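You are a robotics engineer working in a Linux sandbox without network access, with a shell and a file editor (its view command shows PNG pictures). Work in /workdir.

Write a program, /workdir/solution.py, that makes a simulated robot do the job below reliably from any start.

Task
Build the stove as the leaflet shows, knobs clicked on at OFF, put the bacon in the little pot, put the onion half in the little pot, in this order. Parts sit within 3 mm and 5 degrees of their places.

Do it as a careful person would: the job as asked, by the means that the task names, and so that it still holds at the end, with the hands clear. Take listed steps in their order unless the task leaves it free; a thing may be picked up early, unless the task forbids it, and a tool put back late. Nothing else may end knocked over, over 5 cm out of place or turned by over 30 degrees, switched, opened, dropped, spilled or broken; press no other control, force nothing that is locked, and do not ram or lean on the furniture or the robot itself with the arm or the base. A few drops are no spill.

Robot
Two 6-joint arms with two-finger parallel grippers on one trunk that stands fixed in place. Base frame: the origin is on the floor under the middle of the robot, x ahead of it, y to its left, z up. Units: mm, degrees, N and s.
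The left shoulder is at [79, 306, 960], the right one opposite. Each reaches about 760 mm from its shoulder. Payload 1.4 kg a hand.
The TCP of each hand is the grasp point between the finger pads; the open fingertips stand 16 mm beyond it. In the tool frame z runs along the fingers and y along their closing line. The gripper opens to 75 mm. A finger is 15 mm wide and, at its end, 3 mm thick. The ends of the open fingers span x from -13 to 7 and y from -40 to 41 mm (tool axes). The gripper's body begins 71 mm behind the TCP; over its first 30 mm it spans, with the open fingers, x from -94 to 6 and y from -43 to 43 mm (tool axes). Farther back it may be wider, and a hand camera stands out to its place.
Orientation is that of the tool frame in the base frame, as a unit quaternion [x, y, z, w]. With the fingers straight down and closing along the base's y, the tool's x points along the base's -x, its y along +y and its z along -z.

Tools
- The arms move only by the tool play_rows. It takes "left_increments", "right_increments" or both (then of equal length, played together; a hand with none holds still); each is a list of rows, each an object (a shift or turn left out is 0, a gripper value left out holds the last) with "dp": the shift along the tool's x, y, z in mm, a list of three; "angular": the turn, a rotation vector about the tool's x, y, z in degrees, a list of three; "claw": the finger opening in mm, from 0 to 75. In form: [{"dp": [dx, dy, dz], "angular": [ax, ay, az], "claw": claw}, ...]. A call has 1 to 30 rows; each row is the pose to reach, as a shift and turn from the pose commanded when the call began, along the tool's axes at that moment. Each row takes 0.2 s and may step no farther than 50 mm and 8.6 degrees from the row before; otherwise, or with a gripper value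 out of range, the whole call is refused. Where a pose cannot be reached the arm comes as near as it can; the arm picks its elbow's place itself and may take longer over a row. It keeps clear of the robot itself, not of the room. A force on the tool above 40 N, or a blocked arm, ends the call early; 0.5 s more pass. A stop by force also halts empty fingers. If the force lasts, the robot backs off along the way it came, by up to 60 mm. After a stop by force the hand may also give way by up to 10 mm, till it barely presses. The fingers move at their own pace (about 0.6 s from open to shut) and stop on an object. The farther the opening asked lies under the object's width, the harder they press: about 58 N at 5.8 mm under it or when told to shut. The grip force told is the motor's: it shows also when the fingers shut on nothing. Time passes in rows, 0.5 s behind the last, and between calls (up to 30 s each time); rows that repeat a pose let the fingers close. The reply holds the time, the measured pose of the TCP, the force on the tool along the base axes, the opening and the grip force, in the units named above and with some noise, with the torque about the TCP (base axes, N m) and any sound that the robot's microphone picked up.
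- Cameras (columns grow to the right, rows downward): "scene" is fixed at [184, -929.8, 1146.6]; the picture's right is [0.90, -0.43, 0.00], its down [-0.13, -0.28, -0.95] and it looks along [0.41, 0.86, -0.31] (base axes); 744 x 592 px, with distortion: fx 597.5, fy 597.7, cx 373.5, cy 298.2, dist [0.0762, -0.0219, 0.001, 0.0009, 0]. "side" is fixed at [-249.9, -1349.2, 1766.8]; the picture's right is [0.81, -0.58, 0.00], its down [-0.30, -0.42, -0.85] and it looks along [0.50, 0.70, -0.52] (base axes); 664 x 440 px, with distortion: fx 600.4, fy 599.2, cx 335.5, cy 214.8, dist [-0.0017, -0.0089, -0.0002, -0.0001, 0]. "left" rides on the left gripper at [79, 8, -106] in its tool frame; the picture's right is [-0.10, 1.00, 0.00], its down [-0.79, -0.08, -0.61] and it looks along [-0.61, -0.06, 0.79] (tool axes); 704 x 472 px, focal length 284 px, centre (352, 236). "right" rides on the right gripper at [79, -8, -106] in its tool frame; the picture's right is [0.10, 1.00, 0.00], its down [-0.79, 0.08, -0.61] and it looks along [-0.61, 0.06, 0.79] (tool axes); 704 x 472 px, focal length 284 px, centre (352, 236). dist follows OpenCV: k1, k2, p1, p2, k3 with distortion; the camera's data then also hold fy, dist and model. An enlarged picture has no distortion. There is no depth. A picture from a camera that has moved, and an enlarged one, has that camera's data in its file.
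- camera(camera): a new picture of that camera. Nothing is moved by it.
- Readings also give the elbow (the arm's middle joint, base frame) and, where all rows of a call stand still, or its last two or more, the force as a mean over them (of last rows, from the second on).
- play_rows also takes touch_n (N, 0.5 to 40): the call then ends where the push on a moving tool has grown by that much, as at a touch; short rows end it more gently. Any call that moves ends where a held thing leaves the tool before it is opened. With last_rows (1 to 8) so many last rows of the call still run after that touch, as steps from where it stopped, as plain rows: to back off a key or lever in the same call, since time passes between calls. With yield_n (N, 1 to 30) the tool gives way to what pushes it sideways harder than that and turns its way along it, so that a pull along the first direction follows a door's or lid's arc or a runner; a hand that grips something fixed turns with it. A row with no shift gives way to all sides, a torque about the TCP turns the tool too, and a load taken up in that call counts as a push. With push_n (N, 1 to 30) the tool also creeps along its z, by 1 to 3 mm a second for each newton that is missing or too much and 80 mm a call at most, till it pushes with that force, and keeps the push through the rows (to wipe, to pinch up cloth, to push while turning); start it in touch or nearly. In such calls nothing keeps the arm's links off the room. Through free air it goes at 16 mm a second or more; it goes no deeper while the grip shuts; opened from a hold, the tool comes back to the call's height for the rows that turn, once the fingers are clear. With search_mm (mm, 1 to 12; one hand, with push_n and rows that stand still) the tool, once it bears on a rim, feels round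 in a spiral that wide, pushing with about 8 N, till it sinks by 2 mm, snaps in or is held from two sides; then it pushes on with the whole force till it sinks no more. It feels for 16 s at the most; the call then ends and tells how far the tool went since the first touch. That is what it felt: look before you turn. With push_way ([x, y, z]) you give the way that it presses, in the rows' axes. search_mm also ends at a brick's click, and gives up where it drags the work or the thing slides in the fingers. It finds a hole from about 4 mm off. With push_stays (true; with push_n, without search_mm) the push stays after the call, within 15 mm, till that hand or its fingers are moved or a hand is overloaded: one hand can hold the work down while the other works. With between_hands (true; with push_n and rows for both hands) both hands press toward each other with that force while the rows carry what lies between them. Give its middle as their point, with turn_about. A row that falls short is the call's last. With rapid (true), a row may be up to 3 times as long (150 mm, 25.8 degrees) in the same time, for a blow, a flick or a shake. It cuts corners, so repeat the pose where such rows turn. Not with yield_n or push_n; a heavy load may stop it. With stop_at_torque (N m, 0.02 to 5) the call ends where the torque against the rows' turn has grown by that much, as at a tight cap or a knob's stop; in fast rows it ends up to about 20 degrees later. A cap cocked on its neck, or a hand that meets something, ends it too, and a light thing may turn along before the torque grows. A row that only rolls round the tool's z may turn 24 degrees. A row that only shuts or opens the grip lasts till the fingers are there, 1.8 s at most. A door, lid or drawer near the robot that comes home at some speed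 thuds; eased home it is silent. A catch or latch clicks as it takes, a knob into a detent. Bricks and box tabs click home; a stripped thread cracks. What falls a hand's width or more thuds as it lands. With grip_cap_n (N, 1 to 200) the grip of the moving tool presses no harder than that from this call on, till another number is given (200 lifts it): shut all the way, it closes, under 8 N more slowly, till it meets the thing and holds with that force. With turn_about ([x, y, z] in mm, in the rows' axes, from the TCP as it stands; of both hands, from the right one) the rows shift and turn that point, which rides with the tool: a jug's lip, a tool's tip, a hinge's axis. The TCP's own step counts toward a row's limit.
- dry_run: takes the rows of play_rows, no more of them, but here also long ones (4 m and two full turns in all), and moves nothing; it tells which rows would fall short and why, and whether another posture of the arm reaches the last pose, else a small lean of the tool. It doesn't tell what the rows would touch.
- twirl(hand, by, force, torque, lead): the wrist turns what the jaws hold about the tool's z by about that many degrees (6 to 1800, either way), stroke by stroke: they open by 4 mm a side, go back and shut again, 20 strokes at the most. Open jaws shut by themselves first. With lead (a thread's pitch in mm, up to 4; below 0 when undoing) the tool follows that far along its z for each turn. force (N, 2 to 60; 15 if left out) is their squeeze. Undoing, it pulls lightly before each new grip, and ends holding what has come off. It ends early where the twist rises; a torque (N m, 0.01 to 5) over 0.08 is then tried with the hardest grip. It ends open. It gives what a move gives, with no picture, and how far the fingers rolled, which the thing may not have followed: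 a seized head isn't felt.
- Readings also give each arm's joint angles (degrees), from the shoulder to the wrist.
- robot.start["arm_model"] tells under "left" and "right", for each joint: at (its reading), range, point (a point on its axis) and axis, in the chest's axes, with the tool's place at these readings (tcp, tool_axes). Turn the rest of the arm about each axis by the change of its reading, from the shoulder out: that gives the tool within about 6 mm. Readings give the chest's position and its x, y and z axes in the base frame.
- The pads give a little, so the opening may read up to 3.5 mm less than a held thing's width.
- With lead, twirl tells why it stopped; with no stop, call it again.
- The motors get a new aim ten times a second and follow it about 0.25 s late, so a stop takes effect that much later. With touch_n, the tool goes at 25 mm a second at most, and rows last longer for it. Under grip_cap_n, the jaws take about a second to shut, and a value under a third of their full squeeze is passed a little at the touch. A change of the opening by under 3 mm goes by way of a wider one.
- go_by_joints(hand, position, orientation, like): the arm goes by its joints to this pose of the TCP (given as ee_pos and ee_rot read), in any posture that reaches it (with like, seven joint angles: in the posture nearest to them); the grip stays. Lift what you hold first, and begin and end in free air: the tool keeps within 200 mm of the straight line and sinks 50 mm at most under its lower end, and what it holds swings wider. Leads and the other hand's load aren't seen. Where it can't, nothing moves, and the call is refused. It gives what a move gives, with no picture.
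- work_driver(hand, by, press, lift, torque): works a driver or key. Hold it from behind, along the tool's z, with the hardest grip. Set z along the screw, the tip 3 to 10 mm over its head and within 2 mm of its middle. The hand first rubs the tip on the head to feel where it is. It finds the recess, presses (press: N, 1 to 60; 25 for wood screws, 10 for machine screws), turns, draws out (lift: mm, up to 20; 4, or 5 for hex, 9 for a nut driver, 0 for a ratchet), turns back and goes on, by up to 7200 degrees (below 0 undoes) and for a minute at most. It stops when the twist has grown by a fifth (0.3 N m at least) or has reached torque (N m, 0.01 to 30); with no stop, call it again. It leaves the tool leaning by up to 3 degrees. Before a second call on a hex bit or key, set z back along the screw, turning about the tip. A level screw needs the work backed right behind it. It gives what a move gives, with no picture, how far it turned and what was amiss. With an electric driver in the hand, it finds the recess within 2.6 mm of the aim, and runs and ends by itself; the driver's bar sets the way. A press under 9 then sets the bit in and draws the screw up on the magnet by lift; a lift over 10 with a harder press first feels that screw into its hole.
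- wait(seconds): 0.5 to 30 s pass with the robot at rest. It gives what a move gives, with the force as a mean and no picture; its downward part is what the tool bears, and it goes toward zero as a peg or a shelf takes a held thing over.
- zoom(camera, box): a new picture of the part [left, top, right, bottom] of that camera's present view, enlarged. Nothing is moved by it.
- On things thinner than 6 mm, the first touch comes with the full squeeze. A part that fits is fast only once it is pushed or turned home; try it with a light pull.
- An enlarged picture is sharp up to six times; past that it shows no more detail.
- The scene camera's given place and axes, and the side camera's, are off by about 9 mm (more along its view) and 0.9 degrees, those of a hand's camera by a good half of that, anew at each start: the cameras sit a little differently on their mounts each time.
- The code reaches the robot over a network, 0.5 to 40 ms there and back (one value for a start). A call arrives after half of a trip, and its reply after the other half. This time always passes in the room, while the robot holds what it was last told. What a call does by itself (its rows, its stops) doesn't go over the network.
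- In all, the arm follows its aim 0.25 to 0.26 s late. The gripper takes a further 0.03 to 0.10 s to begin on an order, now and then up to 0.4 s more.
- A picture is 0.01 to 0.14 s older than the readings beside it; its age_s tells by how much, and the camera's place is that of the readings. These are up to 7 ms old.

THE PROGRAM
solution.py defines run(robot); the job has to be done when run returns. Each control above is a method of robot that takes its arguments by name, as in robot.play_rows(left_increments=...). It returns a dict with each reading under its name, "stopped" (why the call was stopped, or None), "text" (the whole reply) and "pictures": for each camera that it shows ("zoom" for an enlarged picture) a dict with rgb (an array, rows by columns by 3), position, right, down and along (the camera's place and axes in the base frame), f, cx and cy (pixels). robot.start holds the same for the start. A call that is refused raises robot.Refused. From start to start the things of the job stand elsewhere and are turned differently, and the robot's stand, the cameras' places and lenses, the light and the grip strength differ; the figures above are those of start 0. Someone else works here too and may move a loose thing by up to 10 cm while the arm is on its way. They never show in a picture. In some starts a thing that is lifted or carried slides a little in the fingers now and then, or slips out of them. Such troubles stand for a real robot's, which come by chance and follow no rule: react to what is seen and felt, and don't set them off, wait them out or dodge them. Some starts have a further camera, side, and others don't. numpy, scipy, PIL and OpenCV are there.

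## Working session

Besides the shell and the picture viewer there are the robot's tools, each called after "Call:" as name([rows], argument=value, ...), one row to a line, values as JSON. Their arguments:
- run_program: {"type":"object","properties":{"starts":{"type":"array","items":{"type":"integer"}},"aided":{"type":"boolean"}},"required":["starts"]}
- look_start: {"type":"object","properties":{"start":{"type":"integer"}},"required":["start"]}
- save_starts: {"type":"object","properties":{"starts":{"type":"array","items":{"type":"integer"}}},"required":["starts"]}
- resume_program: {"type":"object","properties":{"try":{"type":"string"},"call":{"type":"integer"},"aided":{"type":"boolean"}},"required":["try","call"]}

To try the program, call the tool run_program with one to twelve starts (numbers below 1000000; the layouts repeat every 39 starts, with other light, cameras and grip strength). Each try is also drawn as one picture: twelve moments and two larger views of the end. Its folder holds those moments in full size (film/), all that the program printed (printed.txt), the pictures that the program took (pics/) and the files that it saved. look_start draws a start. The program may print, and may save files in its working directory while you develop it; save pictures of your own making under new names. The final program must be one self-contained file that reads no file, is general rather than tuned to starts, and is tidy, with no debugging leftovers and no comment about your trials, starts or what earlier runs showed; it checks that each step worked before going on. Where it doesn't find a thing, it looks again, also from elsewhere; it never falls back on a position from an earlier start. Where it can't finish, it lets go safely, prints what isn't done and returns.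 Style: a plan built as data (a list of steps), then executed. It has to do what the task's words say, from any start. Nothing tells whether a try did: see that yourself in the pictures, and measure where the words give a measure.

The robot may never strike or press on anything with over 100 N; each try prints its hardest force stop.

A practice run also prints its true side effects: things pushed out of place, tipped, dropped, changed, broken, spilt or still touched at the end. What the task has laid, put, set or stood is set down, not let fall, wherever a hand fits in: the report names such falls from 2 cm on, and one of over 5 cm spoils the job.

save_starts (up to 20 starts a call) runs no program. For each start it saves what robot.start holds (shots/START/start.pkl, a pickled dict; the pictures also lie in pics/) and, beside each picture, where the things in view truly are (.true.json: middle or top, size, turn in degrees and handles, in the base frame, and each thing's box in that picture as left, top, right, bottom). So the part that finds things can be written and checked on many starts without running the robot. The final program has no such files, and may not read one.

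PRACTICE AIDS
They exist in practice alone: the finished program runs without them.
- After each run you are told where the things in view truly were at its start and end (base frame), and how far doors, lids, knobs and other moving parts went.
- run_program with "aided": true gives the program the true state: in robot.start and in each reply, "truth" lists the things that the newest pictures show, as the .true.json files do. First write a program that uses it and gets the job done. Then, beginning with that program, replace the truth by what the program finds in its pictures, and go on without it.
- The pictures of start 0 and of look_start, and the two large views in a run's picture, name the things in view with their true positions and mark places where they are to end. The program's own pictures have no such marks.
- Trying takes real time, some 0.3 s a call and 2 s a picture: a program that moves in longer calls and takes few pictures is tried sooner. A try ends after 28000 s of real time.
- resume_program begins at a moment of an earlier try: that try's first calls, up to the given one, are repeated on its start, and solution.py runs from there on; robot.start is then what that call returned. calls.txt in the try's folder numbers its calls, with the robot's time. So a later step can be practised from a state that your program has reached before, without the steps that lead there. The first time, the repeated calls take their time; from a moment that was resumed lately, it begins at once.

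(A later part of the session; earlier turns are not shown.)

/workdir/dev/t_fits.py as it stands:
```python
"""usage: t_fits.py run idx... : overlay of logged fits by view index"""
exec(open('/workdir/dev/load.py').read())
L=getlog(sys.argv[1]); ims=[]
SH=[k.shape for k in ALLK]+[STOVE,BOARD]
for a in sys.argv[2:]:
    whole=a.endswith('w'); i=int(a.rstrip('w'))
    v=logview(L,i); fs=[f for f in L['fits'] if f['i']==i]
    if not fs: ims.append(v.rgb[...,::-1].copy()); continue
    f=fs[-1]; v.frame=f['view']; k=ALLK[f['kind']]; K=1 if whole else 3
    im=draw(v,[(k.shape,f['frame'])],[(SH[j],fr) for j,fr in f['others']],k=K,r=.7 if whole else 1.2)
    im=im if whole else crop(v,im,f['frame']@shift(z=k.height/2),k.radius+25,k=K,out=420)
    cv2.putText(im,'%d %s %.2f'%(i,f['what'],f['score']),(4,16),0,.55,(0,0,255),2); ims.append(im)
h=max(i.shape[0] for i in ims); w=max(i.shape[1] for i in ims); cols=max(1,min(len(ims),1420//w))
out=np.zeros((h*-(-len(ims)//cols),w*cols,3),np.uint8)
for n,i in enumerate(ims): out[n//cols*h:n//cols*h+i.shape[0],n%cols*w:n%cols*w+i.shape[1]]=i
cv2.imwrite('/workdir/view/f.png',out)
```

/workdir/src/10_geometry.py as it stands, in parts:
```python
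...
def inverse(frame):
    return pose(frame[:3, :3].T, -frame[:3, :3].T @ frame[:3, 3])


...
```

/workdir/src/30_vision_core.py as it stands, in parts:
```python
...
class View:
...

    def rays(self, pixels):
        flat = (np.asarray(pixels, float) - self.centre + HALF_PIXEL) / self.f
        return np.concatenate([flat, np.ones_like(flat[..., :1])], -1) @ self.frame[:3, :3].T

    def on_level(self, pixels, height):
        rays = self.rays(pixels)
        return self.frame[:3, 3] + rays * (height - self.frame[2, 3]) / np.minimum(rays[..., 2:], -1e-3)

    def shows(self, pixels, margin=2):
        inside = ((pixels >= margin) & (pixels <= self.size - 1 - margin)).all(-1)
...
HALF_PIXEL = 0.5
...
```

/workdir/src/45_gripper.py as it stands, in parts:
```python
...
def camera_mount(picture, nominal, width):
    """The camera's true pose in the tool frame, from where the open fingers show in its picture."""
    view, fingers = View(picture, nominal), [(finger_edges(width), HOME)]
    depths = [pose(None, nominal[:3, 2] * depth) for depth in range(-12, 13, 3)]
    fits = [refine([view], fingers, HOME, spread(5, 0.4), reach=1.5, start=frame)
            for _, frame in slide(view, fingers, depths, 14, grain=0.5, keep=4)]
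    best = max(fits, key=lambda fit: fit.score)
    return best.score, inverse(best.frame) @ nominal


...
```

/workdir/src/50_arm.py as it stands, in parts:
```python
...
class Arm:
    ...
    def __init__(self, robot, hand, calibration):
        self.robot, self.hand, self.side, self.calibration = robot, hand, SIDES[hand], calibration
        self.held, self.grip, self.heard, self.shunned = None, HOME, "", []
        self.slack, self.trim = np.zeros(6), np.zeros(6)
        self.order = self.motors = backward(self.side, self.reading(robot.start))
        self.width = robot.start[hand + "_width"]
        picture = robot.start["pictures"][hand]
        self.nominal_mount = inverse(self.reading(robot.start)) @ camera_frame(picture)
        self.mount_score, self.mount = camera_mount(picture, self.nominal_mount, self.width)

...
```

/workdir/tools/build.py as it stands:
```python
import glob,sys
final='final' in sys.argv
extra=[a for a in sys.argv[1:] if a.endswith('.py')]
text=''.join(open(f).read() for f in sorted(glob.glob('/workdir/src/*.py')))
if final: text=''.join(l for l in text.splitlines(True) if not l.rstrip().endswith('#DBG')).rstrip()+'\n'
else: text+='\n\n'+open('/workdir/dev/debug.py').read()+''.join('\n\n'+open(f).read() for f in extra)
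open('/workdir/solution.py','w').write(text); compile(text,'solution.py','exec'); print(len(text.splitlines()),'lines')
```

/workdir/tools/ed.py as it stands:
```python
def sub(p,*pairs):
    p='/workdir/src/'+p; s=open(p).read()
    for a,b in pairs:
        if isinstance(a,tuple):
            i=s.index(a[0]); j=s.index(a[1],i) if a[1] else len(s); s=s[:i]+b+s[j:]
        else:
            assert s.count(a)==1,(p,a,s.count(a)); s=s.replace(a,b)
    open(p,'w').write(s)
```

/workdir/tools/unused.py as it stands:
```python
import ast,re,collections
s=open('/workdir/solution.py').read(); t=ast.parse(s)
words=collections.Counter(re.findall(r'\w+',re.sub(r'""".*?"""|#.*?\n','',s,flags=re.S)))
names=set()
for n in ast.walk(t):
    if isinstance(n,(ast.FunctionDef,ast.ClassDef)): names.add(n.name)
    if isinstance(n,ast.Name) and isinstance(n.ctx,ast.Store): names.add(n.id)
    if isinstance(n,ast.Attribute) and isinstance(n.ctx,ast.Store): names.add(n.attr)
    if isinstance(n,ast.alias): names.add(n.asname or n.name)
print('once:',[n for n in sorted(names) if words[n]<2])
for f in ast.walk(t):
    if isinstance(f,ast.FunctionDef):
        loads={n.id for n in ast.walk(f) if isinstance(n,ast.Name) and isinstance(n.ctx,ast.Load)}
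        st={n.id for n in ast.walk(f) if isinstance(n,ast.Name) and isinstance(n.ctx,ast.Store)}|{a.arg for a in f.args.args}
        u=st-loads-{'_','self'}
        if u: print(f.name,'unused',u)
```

```bash
cd /workdir && cat src/60_seeing.py src/70_planning.py src/90_run.py
```

```text
# ---------------------------------------------------------------- finding things in pictures

GOOD_FIT, POOR_FIT, NO_FIT = 0.45, 0.36, 0.29
SLID = 1.25


def best_fit(fits):
    return max(fits, key=lambda fit: fit.score, default=Fit(HOME, 0.0, 0, None))


def fit_stove_about(view, frame, turns, reach=60, bodies=((STOVE, HOME),), others=()):
    """The best fit of the stove within reach (mm) of a pose, turned by about one of the angles."""
    starts = slide(view, bodies, [frame @ pose(rot_z(yaw)) for yaw in turns], reach, others, grain=3, keep=3)
    fits = [refine([view], bodies, start, spread(15, 4), others, reach=8) for _, start in starts]
    return best_fit(fit for fit in fits if fit.count > 100)


def find_stove(view):
    """The best fit of the stove anywhere within reach."""
    places = floor_grid((250, -500), (800, 700), 16)
    origins = np.dstack([places, np.full(places.shape[:2], WORKTOP + STOVE_HEIGHT)])
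    turns = [yaw + half for yaw in range(-12, 13, 6) for half in (0, 180)]
    yaws = range(0, 180, 12)
    likely = likely_places(colour_match([view], STOVE_COLOURS, origins, yaws), origins, yaws, 3)
    return best_fit(fit_stove_about(view, frame, turns) for _, frame in likely)


def fit_stove(scene, view):
    """The stove, with the parts that are fast on it, near where it is expected in the view."""
    arm, doubt = view.arm, np.sqrt(np.diag(scene.calibration.doubt(view)))
    fast = [thing for thing in scene.built if thing.kind.name not in (POT.name, *FOOD)]
    bodies = [(STOVE, HOME)] + [(thing.kind.shape, thing.frame) for thing in fast]
    others = scene.bodies(arm.held, *fast) + ([(arm.held.kind.shape, arm.tool @ arm.grip)] if arm.held else [])
    if doubt[:3].max() > 80:
        return fit_stove_about(view, scene.stove, range(-32, 33, 4), 130, bodies, others)
    if doubt[:3].max() > 8:
        return fit_stove_about(view, scene.stove, range(-8, 9, 4), 60, bodies, others)
    prior = spread(3 * doubt[:3] + 1, 3 * doubt[3:] + 0.4)
    starts = slide(view, bodies, [scene.stove], 4 * doubt[:3].max() + 6, others, grain=2, keep=2)
    fits = [refine([view], bodies, scene.stove, prior, others, 6 if doubt[:3].max() > 3 else 3, start)
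            for _, start in starts]
    return best_fit(fit for fit in fits if fit.count > 40)


def fit_near(view, kind, expected, prior, others, tries, reach):
    """The fit of a part that should be at expected; where that is poor, the tries are slid over the view."""
    bodies = [(kind.shape, HOME)]
    fit = refine([view], bodies, expected, prior, others, reach=2.5)
    if fit.score > GOOD_FIT + 0.15:
        return fit
    return best_fit([fit] + [refine([view], bodies, start, 4 * prior, others, reach=2)
                             for _, start in slide(view, bodies, tries, reach, others, keep=4)])


def fit_in_hand(view, kind, tool, grip):
    """The fit of a held part: about as it was gripped, unless it has clearly turned or slid between the pads."""
    def refined(start, mm, degrees):
        rates = np.kron(np.eye(2), tool[:3, :3]) @ lever(np.eye(3), grip[:3, 3])
        prior = rates @ spread((mm, 0.7, mm), (2.5, degrees, 2.5)) @ rates.T
        return refine([view], bodies, tool @ grip, prior, reach=2.5, start=start)

    def worth(fit):
        return (fit.score - 0.25) * fit.count * (abs((inverse(tool) @ fit.frame @ inverse(grip))[1, 3]) < 3.5)

    bodies = [(kind.shape, HOME)]
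    kept = refined(None, 0.6, 2)
    turns = itertools.product((0, -4, 4), sorted(range(-24, 25, 4), key=abs), (0, -4, 4))
    tries = [tool @ pose(turn(angles)) @ grip for angles in turns] if kept.score < GOOD_FIT + 0.2 else [tool @ grip]
    starts = [None] + [start for reach in (3, 14) for _, start in slide(view, bodies, tries, reach, keep=5)]
    slid = max((refined(start, 5, 10) for start in starts), key=worth)
    debug_note("   kept/slid", kept.score, kept.count, slid.score, slid.count, worth(slid) / max(worth(kept), 1))  #DBG
    return slid if worth(slid) > SLID * worth(kept) and slid.score > GOOD_FIT + 0.05 else kept


def fit_handles(views, fit, others, known=None):
    """The pot's fit turned to where its handles show clearly; else turned as known before, or with a poor score."""
    bodies, fixed = [(POT.shape, HOME)], spread(0.3, (0.2, 0.2, 4))
    fits = [refine(views, bodies, fit.frame @ pose(rot_z(yaw)), fixed, others, reach=2) for yaw in range(0, 180, 6)]
    worths, yaws = np.array([((turned.score - 0.3) * turned.count, yaw_of(turned.frame)) for turned in fits]).T
    best = np.argmax(worths)
    if worths[best] > worths[np.abs(wrap(yaws - yaws[best], 180)) > 10].max() + 8:
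        return refine(views, bodies, fits[best].frame, spread(1.5, (0.5, 0.5, 2)), others, reach=1.5)
    if known is not None and length((fit.frame - known)[:2, 3]) < 8:
        return fit._replace(frame=fit.frame @ pose(rot_z(yaw_of(known) - yaw_of(fit.frame))))
    return fit._replace(score=min(fit.score, POOR_FIT))


def find_board(scene, views, side):
    """The best fit of a board on that side of the stove."""
    middle, yaws = scene.stove[:2, 3] + [0, side * 390], range(-8, 9, 2)
    places = floor_grid(middle - 200, middle + 200, 4)
    origins = np.dstack([places, np.full(places.shape[:2], scene.table)])
    prior, others = spread((15, 15, 0.5), (0.1, 0.1, 3)), [(STOVE, scene.stove)]
    return best_fit(refine(views, [(BOARD, HOME)], frame, prior, others, reach=8)
                    for _, frame in likely_places(outline_match(views, BOARD_OUTLINE, origins, yaws), origins, yaws, 8))


def fit_part(scene, views, kind, frames, reach, others, keep=4):
    """The best fit of a part that rests as one of the frames does, within reach (mm) of there."""
    view, bodies, fits = views[0], [(kind.shape, HOME)], []
    eye = view.frame[:3, 3]
    for _, start in slide(view, bodies, frames, reach, others, grain=1.5, keep=keep):
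        height = min(frames, key=lambda frame: np.abs(frame - start)[:3, :3].sum())[2, 3]
        place = eye + (start[:3, 3] - eye) * (height - eye[2]) / (start[2, 3] - eye[2])
        for rest in scene.rests(kind, place, yaw_of(start)):
            if abs(lean_of(rest) - lean_of(start)) < 16:
                place = eye + (start[:3, 3] - eye) * (rest[2, 3] - eye[2]) / (start[2, 3] - eye[2])
                lean, slack = (6.0, 3.0) if lean_of(rest) > 1 else (0.6, 1.0)
                prior = spread((6, 6, slack), (lean, lean, 12 if kind.period else lean))
                fit = refine(views, bodies, pose(rest[:3, :3], place), prior, others, reach=2.5)
                fits.append(fit._replace(score=fit.score - 0.002 * lean))
    return best_fit(fits)


def fit_any_turn(scene, views, kind, place, reach, others):
    """The best fit of a part near a place, however it is turned."""
    yaws = range(0, kind.period, 15 if kind.radius < 40 else 8) or [0]
    frames = [rest for yaw in yaws for rest in scene.rests(kind, place, yaw)]
    fit = fit_part(scene, views, kind, frames, reach, others, keep=4 if kind.period else 2)
    if kind.period and kind is not POT and fit.score > 0.2:
        frames = [fit.frame @ pose(rot_z(yaw)) for yaw in yaws]
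        fit = best_fit([fit, fit_part(scene, views, kind, frames, 2, others)])
    return fit


def fit_askew(view, kind, fit, others):
    """The fit as it is if it is good; else the best one near it, however the part leans."""
    if fit.score > GOOD_FIT + 0.12 or not fit.count:
        return fit
    lean, bodies = math.degrees(math.atan(0.85 * BOARD_HEIGHT / kind.radius)), [(kind.shape, HOME)]
    leans = [turn(rot_z(way)[0] * lean * share) for way in range(0, 360, 30) for share in (0.5, 1.1)]
    yaws = yaw_of(fit.frame) + np.array([0, -7, 7] if kind.period else [0])
    frames = [fit.frame] + [pose(leant @ rot_z(yaw), fit.frame[:3, 3]) for leant in leans for yaw in yaws]
    free = best_fit(refine([view], bodies, start, spread(4, 5), others)
                    for _, start in slide(view, bodies, frames, 10, others, keep=6))
    return best_fit([fit, free._replace(score=free.score - 0.04)])


def clearest_views(views, kind, place, others):
    """The few views that show most of a part at that place, the best first."""
    def worth(view):
        return len(view.contour([(kind.shape, pose(None, place))], others)) / length(view.frame[:3, 3] - place)

    ranked = sorted(((worth(view), view) for view in views), key=lambda pair: -pair[0])
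    return [view for value, view in ranked[:3] if value > 0.4 * ranked[0][0]]


def identify(scene, views, kinds, place, closely=False, itself=None):
    """The best (score, part) near a place for a part that lies in one of these ways."""
    others = [(STOVE, scene.stove)] + [body for body in scene.bodies(itself) if length(body[1][:3, 3] - place) < 220]
    clear, found = clearest_views(views, kinds[0], place, others), [(0.0, Thing(kinds[0], shift(*place)))]
    for kind in kinds if clear else ():
        fit = fit_any_turn(scene, clear, kind, place, 25 if closely else 14, others)
        fit = fit_askew(clear[0], kind, fit, others) if closely else fit
        fit = fit_handles(clear, fit, others) if kind is POT and fit.score > 0.3 else fit
        found.append((fit.score, Thing(kind, fit.frame)))
    return max(found, key=lambda pair: pair[0])


def find_parts(scene, views, kinds):
    """What may be parts of these kinds, where no known thing is, as (colour match, score, part)."""
    low, high = scene.extent()
    origins = scene.grounded(floor_grid((max(low[0] - 110, 180), low[1] - 230), high + [0, 170], 5))
    found = []
    for match, frame in likely_places(colour_match(views, kinds[0].colours, origins, [0]), origins, [0], 16):
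        if len(found) < scene.lacking(kinds[0].name) + 3 and match > 0.1 and not scene.taken(kinds[0], frame):
            found.append((match, *identify(scene, views, kinds, frame[:3, 3])))
            debug_note("candidate", found[-1][2].kind.name, frame[:3, 3], match, found[-1][1], found[-1][2].frame[:3, 3], lean_of(found[-1][2].frame), yaw_of(found[-1][2].frame))  #DBG
    return found


# ---------------------------------------------------------------- choosing holds and routes

HOVER, FINGER_GAP = 50.0, 4.0
RELAY_COST, UNSAFE_COST = 9.0, 70.0

# Heights above the pot's floor at which food may be let go where the hand does not fit in, with their costs.
DROPS, LONGEST_FALL = ((0, 0), (7, 2), (13, 4), (17, 8), (24, 24), (32, 30), (39, 38)), 42

# A place for a part: its pose on the stove, the turns that are as good, how high above it the part meets its
# guide, and its cost.
Goal = namedtuple("Goal", "seat turns entry cost")

# One carry. hold is the tool's pose on the part, landing the part's pose on the stove when it is set down.
Leg = namedtuple("Leg", "cost arm hold width landing entry final")


def crowding(blocks, tools, width):
    """The cost of each tool pose from how near the hand comes to obstacles."""
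    free = gaps(blocks, tools, hand_points(width), enough=10.0)
    return (1.5 * np.maximum(3 - free, 0) ** 2 + (10 - free) / 10).sum(0)


def opening(blocks, tool, width):
    """How far to open the fingers round a part, so that they have room on both their sides."""
    least = crowding(blocks, tool[None], width + 2 * FINGER_GAP)
    for gap in (10.0, 8.0, 6.0, 5.0):
        if crowding(blocks, tool[None], width + 3 * gap) < least + 1:
            return min(width + 2 * gap, OPEN)
    return width + 2 * FINGER_GAP


def way_in(tools):
    """The steepest direction along the pads, from which the fingers come down round a part."""
    return unit(UP - tools[..., :3, 1] * tools[..., 2:3, 1])


def posture_costs(arm, tools):
    """The cost of each tool pose from how awkward it is for the arm; endless if out of reach."""
    joints, raised = arm.joints_for(tools), arm.joints_for(shift(z=0.6 * HOVER) @ tools)
    elbow, sway, roll = (joints[..., k] - arm.offsets[k] for k in (2, 4, 5))
    costs = (np.maximum(62 - elbow, elbow - 130).clip(0) / 14) ** 2 + ((sway - 90) / 30) ** 2 + (roll / 70) ** 2
    for failed in arm.shunned:
        near = np.linalg.norm(tools[:, :3, 3] - failed[:3, 3], axis=1) < 30
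        costs += 8 * near * np.exp(6 * ((tools[:, :3, :3] * failed[:3, :3]).sum((1, 2)) - 3))
    lacking = np.maximum(4 - arm.spare(joints), 1 - arm.spare(raised)).clip(0)
    return np.where(lacking < 4, costs + 5 * lacking, np.inf)


def hold_costs(arms, kind, frame, turns, blocks):
    """The cost of each hold on a part that stands at frame and is turned, by turn, arm, azimuth and variant."""
    tools, allowed = frame @ kind.holds.poses, np.isfinite(kind.holds.costs)
    wanted = np.any([np.roll(allowed, angle // AZIMUTHS.step, 0) for angle in turns], 0)
    costs = np.full((len(arms), *wanted.shape), np.inf)
    costs[:, wanted] = [posture_costs(arm, tools[wanted]) for arm in arms]
    for width in np.unique(kind.holds.widths) if blocks else ():
        chosen = (costs.min(0) < 25) & (kind.holds.widths == width)
        near, opened = tools[chosen], width + 2 * FINGER_GAP
        near[:, :3, 3] += 30 * way_in(near)
        costs[:, chosen] += np.maximum(crowding(blocks, tools[chosen], opened), crowding(ROBOT_BLOCKS, near, opened))
        costs[:, ~chosen & (kind.holds.widths == width)] = np.inf
    return np.array([np.roll(costs, -angle // AZIMUTHS.step, 1) for angle in turns])


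def leant(kind, place, lean):
    """The pose of a part that touches down at a place with its top leant towards the robot."""
    rotation = rot_y(-lean)
    height = kind.radius * rotation[2, 0] + kind.height / 2 * rotation[2, 2]
    return pose(rotation, place + height * UP) @ shift(z=-kind.height / 2)


def plan_leg(scene, arms, thing, goals, inertia):
    """The next carry on a part's cheapest way to one of its goals.

    Where no hand can take it there in one hold, it is first set down where it can be taken anew.
    inertia is the cost of a hold that lies far from where its arm is now.
    """
    kind, blocks = thing.kind, scene.blocks(thing)
    take = hold_costs(arms, kind, thing.frame, [0], blocks)[0] + kind.holds.costs
    take += [inertia * np.minimum(np.abs(arm.joints_for(thing.frame @ kind.holds.poses) - arm.joints).sum(-1) / 90, 1)
             for arm in arms]

    def cheapest(costs, goal, final):
        which, arm, azimuth, variant = np.unravel_index(np.argmin(costs), costs.shape)
        return Leg(costs.min(), arms[arm], kind.holds.poses[azimuth, variant], kind.holds.widths[variant],
                   goal.seat @ pose(rot_z(goal.turns[which])), goal.entry, final)

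    legs, finish = [], np.full_like(take, np.inf)
    for goal in sorted(goals, key=lambda goal: goal.cost):
        if goal.cost < finish.min() + 4:
            put = 2 * hold_costs(arms, kind, scene.stove @ goal.seat, goal.turns, blocks) + goal.cost
            legs.append(cheapest(take + put, goal, True))
            finish = np.minimum(finish, put.min(0) + kind.holds.costs)

    def relay(spot, lean, obstacles):
        seat, turns = leant(kind, spot, lean), range(0, 360 if lean else kind.period or 360, 10)
        there = hold_costs(arms, kind, shift(*spot), turns, obstacles)
        onward = (there + finish).min((1, 2, 3), keepdims=True) + RELAY_COST + lean
        there = hold_costs(arms, kind, seat, turns, obstacles) if lean else there
        return cheapest(take + there + onward, Goal(inverse(scene.stove) @ seat, turns, 0.0, 0.0), False)

    for lean in (0, 20):
        if min(leg.cost for leg in legs) > take.min() + finish.min() + RELAY_COST + lean:
            bounds = sorted(((relay(spot, lean, []).cost, *spot) for spot in scene.free_spots(thing)))
            for bound, *spot in bounds[:25]:
                if bound + 2 < min(leg.cost for leg in legs):
                    legs.append(relay(np.array(spot), lean, blocks))
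    return min(legs, key=lambda leg: leg.cost)


def goals_in_pot(scene, kind):
    """Places in the pot for a piece of food, with room left for another; low, level and far ones cost least."""
    floor = carry(scene.stove @ scene.pot.frame, POT_FLOOR * UP)
    inside = [(other, frame[:3, 3]) for other, frame in scene.things(*scene.loose) if other.name in FOOD]
    places = np.vstack([circle(POT_FLOOR_RADIUS - kind.radius - 4, 0), circle(19, 0)[:12 * bool(inside)]])
    goals = []
    for place, (drop, fall_cost), lean in itertools.product(places, DROPS, (0, 18, 36)):
        touch = max((other.radius + kind.radius + 1 - length((there - floor - place)[:2]) for other, there in inside),
                    default=0)
        cost = max(touch, 0) ** 2 / 2 if inside else 1 - place[0] / length(place)
        seat = inverse(scene.stove) @ leant(kind, floor + place + drop * UP, lean)
        fall = carry(seat, UP * kind.height / 2)[2] - kind.height / 2 - scene.pot.frame[2, 3] - POT_FLOOR
        if fall < LONGEST_FALL:
            goals.append(Goal(seat, ALL_ROUND, POT.height - POT_FLOOR - drop, cost + fall_cost + lean / 2.5))
    return goals


def goals_of(scene, step, kind):
    if step.seat is None:
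        return goals_in_pot(scene, kind)
    return [Goal(step.seat, range(0, 360, kind.period or 10), step.entry, 0.0)]


# ---------------------------------------------------------------- the plan

# seat is the part's pose on the stove (None: in the pot); entry is how high above it the part meets its guide.
# A step marked again looks at a part that is in its place already, and sets it anew only if it has shifted.
Step = namedtuple("Step", "words name seat entry again", defaults=(False,))

PLAN = [
    Step("click the left knob on at OFF", KNOB.name, shift(*STEMS[0], 3.3), 12.7),
    Step("click the right knob on at OFF", KNOB.name, shift(*STEMS[1], 3.3), 12.7),
    Step("put an alloy base on the left tube", BASE.name, shift(*BURNERS[0], 5.0), 14.2),
    Step("put an alloy base on the right tube", BASE.name, shift(*BURNERS[1], 5.0), 14.2),
    Step("put a brass ring on the left base", RING.name, shift(*BURNERS[0], 16.6), 6.6),
    Step("put a brass ring on the right base", RING.name, shift(*BURNERS[1], 16.6), 6.6),
    Step("put a black cover on the left ring", COVER.name, shift(*BURNERS[0], 23.8), 4.5),
    Step("put a black cover on the right ring", COVER.name, shift(*BURNERS[1], 23.8), 4.5),
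    Step("put a pan support round the left burner", SUPPORT.name, shift(*BURNERS[0], 0.0), 4.9),
    Step("put a pan support round the right burner", SUPPORT.name, shift(*BURNERS[1], 0.0), 4.9),
    Step("put the little pot on the right support", POT.name, shift(*BURNERS[1], 49.9), 0.0),
    Step("put the bacon in the little pot", BACON.name, None, 0.0),
    Step("put the onion half in the little pot", ONION.name, None, 0.0),
    Step("see that the little pot still sits right", POT.name, shift(*BURNERS[1], 49.9), 0.0, True),
]


def run(robot):
    robot = debug_start(robot)  #DBG
    builder, done = Builder(robot), 0
    if builder.persist(builder.survey):
        while done < len(PLAN) and builder.persist(builder.work_on, PLAN[done]):
            done += 1
    builder.persist(builder.retire)
    for step in PLAN[done:]:
        print("not done:", step.words)
```

```bash
cd /workdir && cat src/80_actions.py
```

```text
# ---------------------------------------------------------------- doing the work

# Stances of a hand: azimuth (outward) and distance from its shoulder, height, tilt and twist.
PARKED = (35, 250, 1000, 0, 0)
LOOKOUTS = ((12, 225, 1000, -8, 0), (12, 380, 1020, 3, 0), (-35, 400, 1020, 5, 0), (-35, 235, 1000, -8, 0))
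MORE_LOOKOUTS = ((28, 300, 990, -5, -25), (-10, 310, 960, -5, 0), (-55, 330, 980, 0, 20))
FAST, STEADY, SLOW = 45, 18, 7
TRIES = 9

# Blur makes a part look smaller, and so farther away: by this share of its distance for each mm that a pixel spans.
SEEMING_DEPTH = 0.0055

# The pot's rounded rim makes it look so many mm nearer and higher than it is.
POT_SEEMS_NEARER, POT_SEEMS_HIGHER = 1.65, 2.0

# Where a part is aimed, outward and sideways of its place, each time that it has not found its guide.
PROBES = ((0, 0, 0), (0, 0, 0), (-1.8, 0, 0), (1.8, 0, 0), (0, 1.8, 0), (0, -1.8, 0))


class Builder:
    """Looks at the table and moves the parts, one arm at a time."""

    def __init__(self, robot):
        self.calibration = Calibration()
        self.arms = [Arm(robot, hand, self.calibration) for hand in SIDES]
        self.scene = Scene(self.calibration)
        self.working, self.aim, self.last_seen, self.stove_lost = self.arms[0], None, None, False
        self.ruled_out, self.given_up, self.begun, self.troubled = [], [], None, False
        self.misfits = Counter()

    # -- moving

    def travel(self, arm, goal, **options):
        """Lift the hand, take it over whatever stands in its way, and bring it down to a pose."""
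        self.use(arm)
        start, points, routes = arm.tool, hand_points(OPEN), []
        if arm.held:
            underside = np.vstack([circle(arm.held.kind.radius, 0, 24), circle(arm.held.kind.radius / 2, 0)])
            points = np.vstack([points, np.c_[carry(arm.grip, underside), np.zeros(len(underside))]])
        blocks = self.scene.blocks(arm.held)
        for height in max(start[2, 3] + 15, goal[2, 3]) + np.arange(0, 200, 15):
            up, down = arm.straight(start, 0, height - start[2, 3]), arm.straight(goal, height - goal[2, 3], 0)
            across = np.array([arm.pose_of(joints) for joints in np.linspace(up[-1], down[0], 30)])
            crowded = ((25 - gaps(blocks, across, points, enough=25.0).min(1)) ** 2).sum()
            routes.append((crowded + height / 3, up, down))
            if crowded < 5:
                break
        _, up, down = min(routes, key=lambda route: route[0])
        arm.trim = np.zeros(6)
        arm.glide((up[1:], STEADY), (down[:1], FAST), (down[1:], STEADY), **options)

    def stand(self, arm, azimuth, distance, height, *more):
        """Take the open hand to a stance, or as much higher as it takes to keep clear."""
        if not self.scene.boards:
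            self.use(arm)
            return arm.glide(([arm.stance(azimuth, distance, height, *more)], FAST), rest=2)
        tools = np.array([arm.pose_of(arm.stance(azimuth, distance, height + up, *more)) for up in range(0, 106, 15)])
        free = gaps(self.scene.blocks(), tools, hand_points(OPEN), enough=20.0).min(0)
        return self.travel(arm, tools[np.argmax(free)], rest=2, claw=OPEN)

    def use(self, arm):
        """Make room for this arm by parking the other one."""
        if self.working is not arm:
            self.stand(self.working, *PARKED)
        self.working = arm

    # -- looking

    def look_round(self, arm, stances):
        views = []
        for stance in stances:
            self.stand(arm, *stance)
            views.append(arm.look())
        return views

    def look_down(self, arm, point, height, short=15, tilt=5, twist=0, size=None):
        """A view from a hand at that height above a point, and short of it."""
        way = (point - shoulder(arm.side))[:2]
        azimuth, distance = arm.side * heading(way) - twist / 5, max(length(way) - short, 235)
        self.stand(arm, azimuth, distance, point[2] + height, tilt, twist, point)
        return arm.look(point, size)

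    def sight_stove(self, view):
        """Correct the calibration by the stove as the view shows it; give the fit."""
        fit = fit_stove(self.scene, view)
        debug_note("   stove", fit.score, fit.count, difference(fit.frame, self.scene.stove))  #DBG
        if fit.score > GOOD_FIT:
            self.calibration.absorb(view, fit)
        return fit

    def track_stove(self, view):
        """Sight the stove while at work on it. If it is in plain view but does not fit, it has been moved."""
        fit = self.sight_stove(view)
        if fit.count > 250 and fit.score < NO_FIT:
            self.stove_lost = True
            raise Trouble("the stove is not where it was")

    def regain_stove(self):
        """Look for the stove round its last place."""
        self.calibration.put_stove(self.scene.stove)
        self.calibrate(self.working, [])
        if self.calibration.covariance[0, 0] > 50 ** 2:
            self.use(next(arm for arm in self.arms if arm is not self.working))
            raise Trouble("the stove does not show")
        self.stove_lost = False

    def discover_stove(self, arm):
        """Look round for the stove, wherever it stands; give the views."""
        views, found = [], []
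        for stances in (LOOKOUTS, MORE_LOOKOUTS):
            views += self.look_round(arm, stances)
            found += [(find_stove(view), view) for view in views[len(found):]]
            fit, view = max(found, key=lambda pair: (pair[0].score - 0.3) * pair[0].count)
            if fit.score > GOOD_FIT and fit.count > 300:
                self.calibration.put_stove(fit.frame)
                self.calibration.absorb(view, fit)
                return views
        raise Trouble(f"the {arm.hand} camera does not show the stove")

    def calibrate(self, arm, views):
        """Look at the stove from three sides, and take in the other views of it as well; give all views."""
        close = []
        for how in ((190, 60, 10, 0), (140, 70, 10, 35), (140, 120, 25, -35)):
            close.append(self.look_down(arm, self.scene.stove[:3, 3], *how))
            self.sight_stove(close[-1])
        for view in views:
            self.calibration.moved(arm.side, math.inf)
            self.sight_stove(arm.place(view))
        return views + close

    def survey(self):
        """Find the stove, the boards and the parts."""
        for arm in self.arms:
            arm.anchor(arm.stance(*PARKED))
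        self.scene.loose = []
        left, right = self.arms
        views = self.calibrate(left, self.discover_stove(left))
        views += self.calibrate(right, self.look_round(right, LOOKOUTS))
        boards = []
        for arm in self.arms:
            fit = find_board(self.scene, [view.arm.place(view) for view in views], arm.side)
            if fit.score < POOR_FIT:
                views += self.look_round(arm, MORE_LOOKOUTS)
                fit = find_board(self.scene, views, arm.side)
            boards.append(fit.frame)
            debug_note("board", fit.score, fit.frame[:3, 3] - self.scene.stove[:3, 3])  #DBG
        self.scene.boards = boards
        self.take_stock(views)
        self.search(MORE_LOOKOUTS)
        debug_note("survey", self.calibration.state[:4], [(t.kind.name, t.frame[:3, 3]) for t in self.scene.loose])  #DBG
        return True

    def examine(self, kinds, place):
        """Go and look whether a part of these kinds lies at a place; give the score and the part."""
        arm = min(self.arms, key=lambda arm: length(place - shoulder(arm.side)) - 60 * (arm is self.working))
        view = self.look_down(arm, place, 115, size=2 * kinds[0].radius + 80)
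        score, thing = identify(self.scene, [view], kinds, place, closely=True)
        debug_fit("examine", view, thing.kind, Fit(thing.frame, score, 0, None), pose(None, place), [])  #DBG
        return score * (length((thing.frame[:3, 3] - place)[:2]) < 32), thing

    def take_stock(self, views):
        """Search the views for all parts whose places are not known, and look closely at what is in doubt."""
        def times_in(records, thing):
            return sum(name == thing.kind.name and length(there - thing.frame[:3, 3]) < 25 for name, there in records)

        def worth(candidate):
            match, score, thing = candidate
            return match + 2 * score - 0.45 * times_in(self.given_up, thing) - 9 * times_in(self.ruled_out, thing)

        scene = self.scene
        for kinds, _ in PARTS:
            name = kinds[0].name
            for candidate in sorted(find_parts(scene, views, kinds) if scene.lacking(name) else (), key=worth)[::-1]:
                match, score, thing = candidate
                place = thing.frame[:3, 3]
                if not scene.lacking(name) or scene.taken(thing.kind, thing.frame) or worth(candidate) < 0.8:
                    continue
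                if score < (GOOD_FIT if match > 0.7 else GOOD_FIT + 0.1):
                    score, thing = self.examine(kinds, place)
                if score > GOOD_FIT and not scene.taken(thing.kind, thing.frame):
                    scene.loose.append(thing)
                else:
                    self.ruled_out.append((name, place))

    def search(self, *rounds):
        """While parts are lacking, look for them: where one was last seen, then from the rounds of stances."""
        place, self.last_seen = self.last_seen, None
        if place is not None and self.scene.lacking():
            self.take_stock([self.look_down(self.working, place, 190, short) for short in (70, -30)])
        for stances, arm in itertools.product(rounds, sorted(self.arms, key=lambda arm: arm is not self.working)):
            if self.scene.lacking():
                self.take_stock(self.look_round(arm, stances))
        self.ruled_out = []

    def forget(self, thing):
        """Count a part as lacking, to be looked for round its last place."""
        self.scene.loose.remove(thing)
        self.given_up.append((thing.kind.name, thing.frame[:3, 3]))
        self.last_seen, self.aim = self.scene.grounded(thing.frame[None, :2, 3])[0], None

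    def inspect(self, arm, thing):
        """Measure a loose part from close by."""
        kind, scene, place = thing.kind, self.scene, thing.frame[:3, 3]
        view = arm.look(carry(thing.frame, UP * kind.height / 2), 2 * kind.radius + 60)
        others = [(STOVE, scene.stove), *scene.bodies(thing)]
        fit = fit_part(scene, [view], kind, [thing.frame, *scene.rests(kind, place, yaw_of(thing.frame))], 12, others)
        if fit.score < GOOD_FIT + 0.15:
            free = refine([view], [(kind.shape, HOME)], thing.frame, spread(4, 5), others)
            turned = fit_any_turn(scene, [view], kind, place, 25, others)
            fit = fit_askew(view, kind, best_fit([fit, turned, free._replace(score=free.score - 0.06)]), others)
        if kind is POT:
            fit = fit_handles([view], fit, others, thing.frame)
        debug_fit("inspect", view, kind, fit, thing.frame, others)  #DBG
        if fit.score < GOOD_FIT:
            self.forget(thing)
            raise Trouble(f"the {kind.name} is not where it was")
        thing.frame = fit.frame

    def measure_grip(self, view):
        """Find how the held part sits in the hand."""
        arm = view.arm
        fit = fit_in_hand(view, arm.held.kind, arm.tool, arm.grip)
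        debug_fit("in hand", view, arm.held.kind, fit, arm.tool @ arm.grip, [], arm.tool)  #DBG
        if fit.score < NO_FIT:
            raise Trouble(f"the {arm.held.kind.name} does not show in the hand")
        arm.grip = inverse(arm.tool) @ fit.frame

    def measure_seat(self, view, thing, landing):
        """Measure a part that should sit at landing; give how far it is off, or None if it does not show there."""
        kind, scene = thing.kind, self.scene
        place, others = scene.stove @ landing, [(STOVE, scene.stove), *scene.bodies(thing)]
        tries = [place @ pose(rot_z(yaw)) for yaw in ((0, -8, 8) if kind.period else (0,))]
        fit = fit_near(view, kind, place, spread(2.5, (3, 3, 4)), others, tries, 15)
        if kind is POT:
            fit = fit_handles([view], fit, others)
        debug_fit("check", view, kind, fit, place, others, scene.stove)  #DBG
        if fit.score < GOOD_FIT:
            return None
        sight = fit.frame[:3, 3] - view.frame[:3, 3]
        error = sight * length(sight) / view.f * SEEMING_DEPTH
        if kind is POT:
            level, sunk = sight * [1, 1, 0], place[2, 3] + POT_SEEMS_HIGHER - fit.frame[2, 3]
            error = level * sunk / -sight[2] - POT_SEEMS_NEARER * unit(level)
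        thing.frame = shift(*-error) @ fit.frame
        off = difference(inverse(scene.stove) @ thing.frame, landing)
        return np.r_[off[:5], wrap(off[5], kind.period) if kind.period else 0.0]

    # -- handling

    def approach(self, things, step):
        """Bring a hand over the part that is easiest to take to its place, and plan its carry from a close look."""
        seen = None
        for inertia in (3, 3, 7, 12, 18):
            legs = [(plan_leg(self.scene, self.arms, thing, goals_of(self.scene, step, thing.kind), inertia), thing)
                    for thing in things]
            leg, thing = min(legs, key=lambda pair: pair[0].cost)
            debug_note(" leg", thing.kind.name, leg.arm.hand, leg.cost, "tilt", 180 - lean_of(leg.hold), "final", leg.final, leg.arm.joints_for(thing.frame @ leg.hold), leg.arm.joints_for(self.scene.stove @ leg.landing @ leg.hold))  #DBG
            if leg.cost > UNSAFE_COST:
                self.forget(thing)
                raise Trouble(f"the {thing.kind.name} cannot be carried to its place from where it seems to be")
            things, self.aim = [thing], thing.frame @ leg.hold
            hover = shift(z=HOVER) @ self.aim
            off = difference(hover, leg.arm.tool)
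            if seen is leg.arm and length(off[:3]) < 25 and length(off[3:]) < 25:
                return thing, leg
            roomy = gaps(ROBOT_BLOCKS, hover[None], hand_points(OPEN)).min() > 8
            self.travel(leg.arm, hover, claw=OPEN if roomy else leg.width + 2 * FINGER_GAP)
            self.inspect(leg.arm, thing)
            seen = leg.arm
        raise Trouble(f"no hold on the {thing.kind.name} was found")

    def take(self, thing, leg):
        """Close the fingers on a part."""
        arm, kind, tool = leg.arm, thing.kind, thing.frame @ leg.hold
        way = arm.straight(tool, 30, 0, way_in(tool))
        arm.glide((way[:1], STEADY), (way[1:], SLOW), claw=opening(self.scene.blocks(thing), tool, leg.width))
        for _ in range(3):
            miss = difference(arm.tool, tool)
            debug_note("   take miss", miss)  #DBG
            if length(miss[:2]) < 1.8 and abs(miss[2] - 0.2) < 1.4 or miss[2] > 6:
                break
            arm.correct(arm.aimed(np.zeros(3), tool[:3, 3]))
        miss = difference(arm.tool, tool)
        if max(length(miss[:2]), abs(miss[2])) > 4.8:
            raise Trouble(f"the fingers did not get round the {kind.name}")
        arm.play([arm.order], claw=0, grip_cap_n=kind.squeeze)
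        debug_note("   gripped", arm.width, leg.width, arm.reply[arm.hand + "_finger_force"], difference(arm.tool, tool))  #DBG
        if not 0.78 * leg.width < arm.width < leg.width + 4.5:
            raise Trouble(f"the fingers did not close on the {kind.name}")
        arm.held, arm.grip, arm.heard = thing, inverse(arm.tool) @ thing.frame, ""
        arm.grip[1, 3] = inverse(leg.hold)[1, 3]

    def lower(self, arm, landing, entry):
        """Line the held part up over its guide and let it down; give how far it stays off its landing."""
        aim, shoulder_only = max(entry - 2.5, 0), np.eye(6)[1]
        first = arm.nearly(shift(z=aim) @ landing @ inverse(arm.grip))
        rise = shoulder_only / jacobian(arm.side, first, landing[:3, 3])[2, 1]
        arm.glide(([first + rise * (entry - aim + 7 if entry else 12)], SLOW))
        for _ in range(4):
            first = arm.aimed(arm.grip[:3, 3], landing[:3, 3] + aim * UP)
            debug_note("   line up", first - arm.joints)  #DBG
            if np.abs(first - arm.joints)[3:].max() < 0.2:
                break
            arm.correct(np.where(shoulder_only, arm.joints, first))
        first = np.where(shoulder_only, first, arm.joints)
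        if not entry:
            arm.correct(first + 6 * rise)
        misses = []
        for depth in (aim + 2, aim + 6) if entry else (1, 4):
            way = arm.straight(arm.pose_of(first), 0, -depth) if aim > 5 else [first, first - rise * depth]
            arm.glide((way[-1:] if misses else way, 0.6 * SLOW))
            misses.append(difference(arm.tool @ arm.grip, landing))
            debug_note("   lowered", misses[-1], arm.reply[arm.hand + "_wrist_force"])  #DBG
            if misses[-1][2] < (1.2 if entry else 1.8):
                break
        return np.r_[misses[0][:2], misses[-1][2]]

    def press(self, arm):
        """Push the held knob down, harder and harder, till it clicks."""
        seated = arm.joints
        for push in (6, 9, 11):
            if "snap" not in arm.heard:
                arm.follow([seated], push=push)
                debug_note("   push", push, difference(arm.tool, arm.pose_of(seated)), arm.reply[arm.hand + "_wrist_force"])  #DBG
        if "snap" not in arm.heard:
            raise Trouble("the knob did not click")

    def set_down(self, leg):
        """Carry the held part to its landing and let it go there."""
        arm, scene, kind = leg.arm, self.scene, leg.arm.held.kind
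        self.aim = scene.stove @ leg.landing @ leg.hold
        self.travel(arm, scene.stove @ leg.landing @ shift(z=leg.entry + 22) @ inverse(arm.grip))
        miss, outward = np.zeros(3), rot_z(heading(self.aim[:3, 3] - shoulder(arm.side)))
        probes = PROBES if leg.entry else PROBES[:1] * 3
        for number, probe in enumerate(probes, 1):
            view = arm.look()
            self.measure_grip(view)
            self.track_stove(view)
            aside = outward @ probe - 0.6 * miss * [1, 1, 0]
            miss = self.lower(arm, shift(*aside) @ scene.stove @ leg.landing, leg.entry)
            on_guide = miss[2] > max(3.0, leg.entry / 2) and leg.entry > 0
            off_centre = length((aside + miss)[:2]) > 1.6 and kind is POT and leg.final
            if miss[2] < 7 and (number == len(probes) or not (on_guide or off_centre)):
                break
            arm.glide((arm.straight(arm.tool, 0, leg.entry + 22 - miss[2]), STEADY))
        else:
            raise Trouble(f"the {kind.name} does not go down on its place")
        if kind is KNOB and leg.final:
            self.press(arm)
        self.let_go(arm, leg.entry)

    def let_go(self, arm, entry=0.0):
        """Relax the arm, open the fingers and draw them back."""
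        thing, arm.held, arm.trim = arm.held, None, np.zeros(6)
        arm.follow([arm.joints], rest=0)
        thing.frame = arm.tool @ arm.grip
        arm.play([arm.order], claw=opening(self.scene.blocks(thing), arm.tool, arm.width + 1.5))
        arm.glide((arm.straight(arm.tool, 0, 20), SLOW), (arm.straight(arm.tool, 35, entry + HOVER), STEADY))

    def check(self, arm, thing, landing):
        """Look at a part on the stove, from up to three sides; if it sits as it should, count it as built in.

        At first only a very good seat will do, since the measuring has its errors too.
        """
        scene, kind, offs = self.scene, thing.kind, []
        leeway = min((1.8 if kind is POT else 2.2) + 0.25 * self.misfits[thing], 2.7)
        for twist in (0, 35, -35):
            if twist or kind is POT:
                view = self.look_down(arm, (scene.stove @ landing)[:3, 3], 140, 40, 5, twist, 300)
            else:
                view = arm.look()
            self.track_stove(view)
            if (off := self.measure_seat(view, thing, landing)) is not None:
                offs.append(off)
                off = np.mean(offs[-2:], 0)
                misfit = max(length(off[:2]) / leeway, abs(off[2]) / 2.7, length(off[3:5]) / 3.5, abs(off[5]) / 3.8)
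                if kind is KNOB or misfit < (0.7 if len(offs) == 1 and twist >= 0 else 1):
                    return scene.build_in(thing, nudged(landing, off * [1, 1, 0, 0, 0, 1]))
                if len(offs) > 1 and misfit > 1.5:
                    break
        self.misfits[thing] += 1
        raise Trouble(f"the {kind.name} does not sit right")

    def check_food(self, arm, thing, landing):
        """Look into the pot for a piece of food. If it does not show there, it may show nowhere else either."""
        scene, kinds = self.scene, next(kinds for kinds, _ in PARTS if kinds[0].name == thing.kind.name)
        for twist in (0, 35, -35):
            view = self.look_down(arm, (scene.stove @ landing)[:3, 3], 140, 0, 5, twist, 300)
            self.sight_stove(view)
            place = scene.grounded((scene.stove @ landing)[None, :2, 3])[0]
            score, seen = identify(scene, [view], kinds, place, True, thing)
            debug_fit("check", view, seen.kind, Fit(seen.frame, score, 0, None), scene.stove @ landing, [])  #DBG
            if score > POOR_FIT and length((seen.frame - scene.stove @ scene.pot.frame)[:2, 3]) < POT_FLOOR_RADIUS:
                thing.kind = seen.kind
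                return scene.build_in(thing, inverse(scene.stove) @ seen.frame)
        self.forget(thing)
        self.search(LOOKOUTS)
        if not scene.lacking(thing.kind.name):
            raise Trouble(f"the {thing.kind.name} lies outside the pot")
        return scene.built.append(Thing(thing.kind, landing))

    def check_again(self, step):
        """Look whether the part of an earlier step still sits right; if not, it counts as loose again."""
        thing = next(thing for thing in self.scene.built if thing.kind.name == step.name)
        seats = [step.seat @ pose(rot_z(yaw)) for yaw in range(0, 360, thing.kind.period)]
        landing = min(seats, key=lambda seat: length(difference(seat, thing.frame)))
        self.scene.built.remove(thing)
        self.scene.loose.append(thing)
        thing.frame = self.scene.stove @ thing.frame
        self.misfits[thing] += 2
        self.check(self.working, thing, landing)

    def put_back(self, arm):
        """Set the held part down where it was taken."""
        arm.glide((arm.straight(arm.tool, 0, 15), SLOW))
        self.travel(arm, shift(z=25) @ arm.held.frame @ inverse(arm.grip))
        self.lower(arm, arm.held.frame, 0.0)
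        self.let_go(arm)

    def recover(self):
        """After trouble: put back what the hand still holds, draw the hand back and give it a fresh order."""
        arm = self.working
        if self.aim is not None:
            arm.shunned.append(self.aim)
        self.aim = None
        for _ in range(3):
            try:
                if arm.held and arm.width >= 2:
                    self.put_back(arm)
            except Trouble as trouble:
                print(trouble)
        if arm.held:
            arm.held.frame = arm.tool @ arm.grip
            self.forget(arm.held)
        arm.held, arm.trim = None, np.zeros(6)
        arm.play([arm.order], claw=min(arm.width + 10, OPEN))
        arm.glide((arm.straight(arm.tool, 0, 45), STEADY))
        arm.anchor(arm.motors)

    def persist(self, action, *arguments):
        """Repeat an action till it tells whether it has worked, and recover from each trouble on the way."""
        for _ in range(TRIES):
            try:
                if self.troubled:
                    self.recover()
                    self.troubled = False
                if (outcome := action(*arguments)) is not None:
                    return outcome
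            except Trouble as trouble:
                print(trouble)
                debug_note("TROUBLE", trouble)  #DBG
                self.troubled = True
        return False

    def work_on(self, step):
        """Take a step of the plan one carry further; tell whether it is done, or None while it goes on."""
        scene = self.scene
        debug_note("STEP", step.words, time.time() - DBG["t0"])  #DBG
        if step.again and any(thing.kind.name == step.name for thing in scene.built):
            self.check_again(step)
            return True
        if self.stove_lost:
            self.regain_stove()
        if self.last_seen is not None or not any(loose.kind.name == step.name for loose in scene.loose):
            self.search(LOOKOUTS, MORE_LOOKOUTS)
        things = [loose for loose in scene.loose if loose.kind.name == step.name]
        if not things:
            return False
        begun = [loose for loose in things if loose is self.begun or loose.frame[2, 3] > scene.table + 40]
        thing, leg = self.approach(begun or things, step)
        self.begun = thing
        self.take(thing, leg)
        self.set_down(leg)
        if leg.final:
            self.aim = None
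            leg.arm.play([leg.arm.order], claw=OPEN)
            (self.check_food if step.seat is None else self.check)(leg.arm, thing, leg.landing)
            return True
        thing.frame = pose(rot_z(yaw_of(thing.frame)), scene.grounded(thing.frame[None, :2, 3])[0])
        return None

    def retire(self):
        """Park the working arm."""
        self.use(None)
        return True
```

```bash
cd /workdir/tools && python - <<'EOF'
from ed import sub
sub('30_vision_core.py',('''    def on_level(self, pixels, height):
        rays = self.rays(pixels)
        return self.frame[:3, 3] + rays * (height - self.frame[2, 3]) / np.minimum(rays[..., 2:], -1e-3)

''',''))
sub('45_gripper.py',('''    best = max(fits, key=lambda fit: fit.score)
    return best.score, inverse(best.frame) @ nominal
''','''    return inverse(max(fits, key=lambda fit: fit.score).frame) @ nominal
'''))
sub('50_arm.py',('self.mount_score, self.mount = camera_mount','self.mount = camera_mount'))
EOF
cd /workdir && grep -n "\.rays(" -r src dev/debug.py | head; grep -n "mount_score" dev/debug.py; python tools/build.py final && python tools/unused.py; cat dev/debug.py | head -120; cat tools/acc.py; cat tools/dbg.sh; ls runs | tail -5; df -h /workdir | tail -1
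```

```text
2108 lines
once: ['run']
colour_match unused {'total'}
import pickle,time
np.set_printoptions(precision=2,suppress=True,linewidth=200)
DBG=dict(follow=[],looks=[],notes=[])
def debug_follow(arm,motors,ways,path,push):
    DBG['follow'].append(dict(h=arm.hand,want=motors,ways=ways,got=arm.motors.copy(),order=arm.order.copy(),path=np.array(path),held=arm.held.kind.name if arm.held else None,grip=arm.grip,push=push,trim=arm.trim.copy(),clock=arm.reply['clock'],force=arm.reply[arm.hand+'_wrist_force']))
def debug_look(arm,view,picture,reply):
    view.truth=reply.get('truth')
    view.index=len(DBG['looks'])
    DBG['looks'].append(dict(h=arm.hand,pic={k:(v if k!='rgb' else cv2.imencode('.png',v)[1]) for k,v in picture.items()},angles=view.angles,frame=view.frame.copy(),width=arm.width,mount=arm.mount,tool=arm.tool,truth=view.truth))
def debug_save(robot,**more):
    pickle.dump(dict({k:v for k,v in DBG.items() if k!='file'},start=robot.start,**more),open('log.pkl','wb'))
def debug_note(*what):
    def fmt(x):
        if isinstance(x,(float,np.floating)): return '%.2f'%x
        if isinstance(x,(list,tuple)): return '('+' '.join(fmt(y) for y in x)+')'
        return str(x)
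    line=' '.join(fmt(x) for x in what); DBG['notes'].append(line)
    if DBG.get('echo'): print(line)
    if DBG.get('file'): DBG['file'].write(line+'\n'); DBG['file'].flush()
def debug_play(arm,reply):
    extra=[l for l in reply['text'].splitlines() if not l.startswith(('clock','left_','right_','chest ','left joints','right joints','stops so far','truth'))]
    if reply['stopped'] or extra: debug_note('   REPLY',reply['stopped'],extra,[k for k in reply if not k.startswith(('clock','left','right','chest ','text','stopped','pictures','truth'))])
def debug_start(robot):
    DBG['file']=open('dbg.txt','w'); DBG['t0']=time.time(); DBG['fits']=[]; return Spy(robot)
def debug_fit(what,view,kind,fit,expected,others,axes=None):
    d=difference(fit.frame,expected)
    if axes is not None: d=np.kron(np.eye(2),axes[:3,:3]).T@d
    debug_note('  ',what,'#%d'%view.index,kind.name,fit.score,int(fit.count),d,'lean',lean_of(fit.frame),'z',fit.frame[2,3])
    if what=='check' and getattr(view,'truth',None): debug_truth(view.truth,kind,fit,expected,axes)
    if 'fits' in DBG: DBG['fits'].append(dict(what=what,i=view.index,kind=KINDS_BY_NAME(kind),frame=fit.frame,expected=expected,view=view.frame.copy(),score=fit.score,others=[(SHAPE_INDEX(s),f) for s,f in others]))
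ALLK=[KNOB,BASE,RING,COVER,SUPPORT,POT,ONION,BACON,BACON_ON_SIDE,BACON_ON_END]
def KINDS_BY_NAME(kind): return [k is kind for k in ALLK].index(True)
def SHAPE_INDEX(shape): return ([k.shape is shape for k in ALLK]+[shape is STOVE,True]).index(True)
class Spy:
    def __init__(s,robot): s.r=robot; s.start=robot.start; s.Refused=robot.Refused; DBG['calls']=[]
    def __getattr__(s,name):
        def call(**kw):
            rep=getattr(s.r,name)(**kw); DBG['calls'].append((name,kw,{k:v for k,v in rep.items() if k!='pictures'})); return rep
        return call
TRUE_NAMES={'alloy base':'alloy ring base','black cover':'black flame cover','brass ring':'brass flame ring','knob':'stove knob'}
def debug_truth(T,kind,fit,expected,stove):
    try:
        if isinstance(T,dict): T=T.get('things',T)
        st=[t for t in T if t['name']=='table stove'][0]; S=pose(rot_z(st['yaw']),(*st['centre'][:2],792))
        if stove is None: return
        want=inverse(stove)@expected
        c=[(carry(inverse(S),t['centre'])-want[:3,3],t) for t in T if t['name']==TRUE_NAMES.get(kind.name,kind.name) and 'centre' in t]
        d,t=min(c,key=lambda p:length(p[0][:2]))
        debug_note('      TRUE',kind.name,d[:2],'z',t['centre'][2],'yaw',float(wrap(t['yaw']-st['yaw']-yaw_of(want),kind.period or 1)),'tilt',t['tilt'])
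    except Exception as e: debug_note('      no truth',repr(e))
_run=run
def run(robot):
    try: _run(robot)
    finally: debug_save(robot)
import re,glob,sys,numpy as np,collections
D=collections.defaultdict(list)
for f in sorted(sum([glob.glob(f'/workdir/runs/{p}/dbg.txt') for p in sys.argv[1:]],[])):
    prev=None; n=0
    for l in open(f):
        if l.startswith('STEP'): n=0
        if ' check #' in l:
            m=re.search(r'#(\d+) (\D+) (\S+) (\d+) \[(.*?)\]',l); prev=(m.group(2),float(m.group(3)),np.array(m.group(5).split(),float),m.group(1)); n+=1
        elif 'TRUE' in l and prev and prev[1]>.45:
            m=re.search(r'\[(.*?)\] z (\S+) yaw (\S+)',l); t=np.array(m.group(1).split(),float)
            D[prev[0],min(n,2)].append(np.r_[prev[2][:2]-t,prev[2][5]-float(m.group(3)),t,prev[2][2]])
for k in sorted(D):
    a=np.array(D[k]); print(k,len(a),'err mean',a[:,:3].mean(0).round(2),'sd',a[:,:3].std(0).round(2),'max',np.abs(a[:,:3]).max(0).round(1),'true rms',np.sqrt((a[:,3:5]**2).sum(1).mean()).round(2),'z',a[:,5].mean().round(2),a[:,5].std().round(2))
#!/bin/bash
# dbg.sh RUN from-regex [n]
sed 's/  */ /g; s/\[ /[/g' /workdir/runs/$1/dbg.txt | awk -v p="$2" '$0~p{f=1} f' | head -${3:-40} | cut -c1-${4:-170}
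029_start11
029_start14
029_start15
029_start17
029_start2
/dev/vda        252G  3.3G   78G   5% /
```

```bash
cd /workdir/tools && python - <<'EOF'
from ed import sub
sub('30_vision_core.py',('''    def rays(self, pixels):
        flat = (np.asarray(pixels, float) - self.centre + HALF_PIXEL) / self.f
        return np.concatenate([flat, np.ones_like(flat[..., :1])], -1) @ self.frame[:3, :3].T

''',''))
EOF
cd /workdir && grep -n "rays(" -r src dev/debug.py dev/t_fits.py | head; python tools/build.py final && python tools/unused.py; cp solution.py view/final_candidate_1.py; python tools/build.py
```

```text
2104 lines
once: ['run']
colour_match unused {'total'}
2183 lines
```

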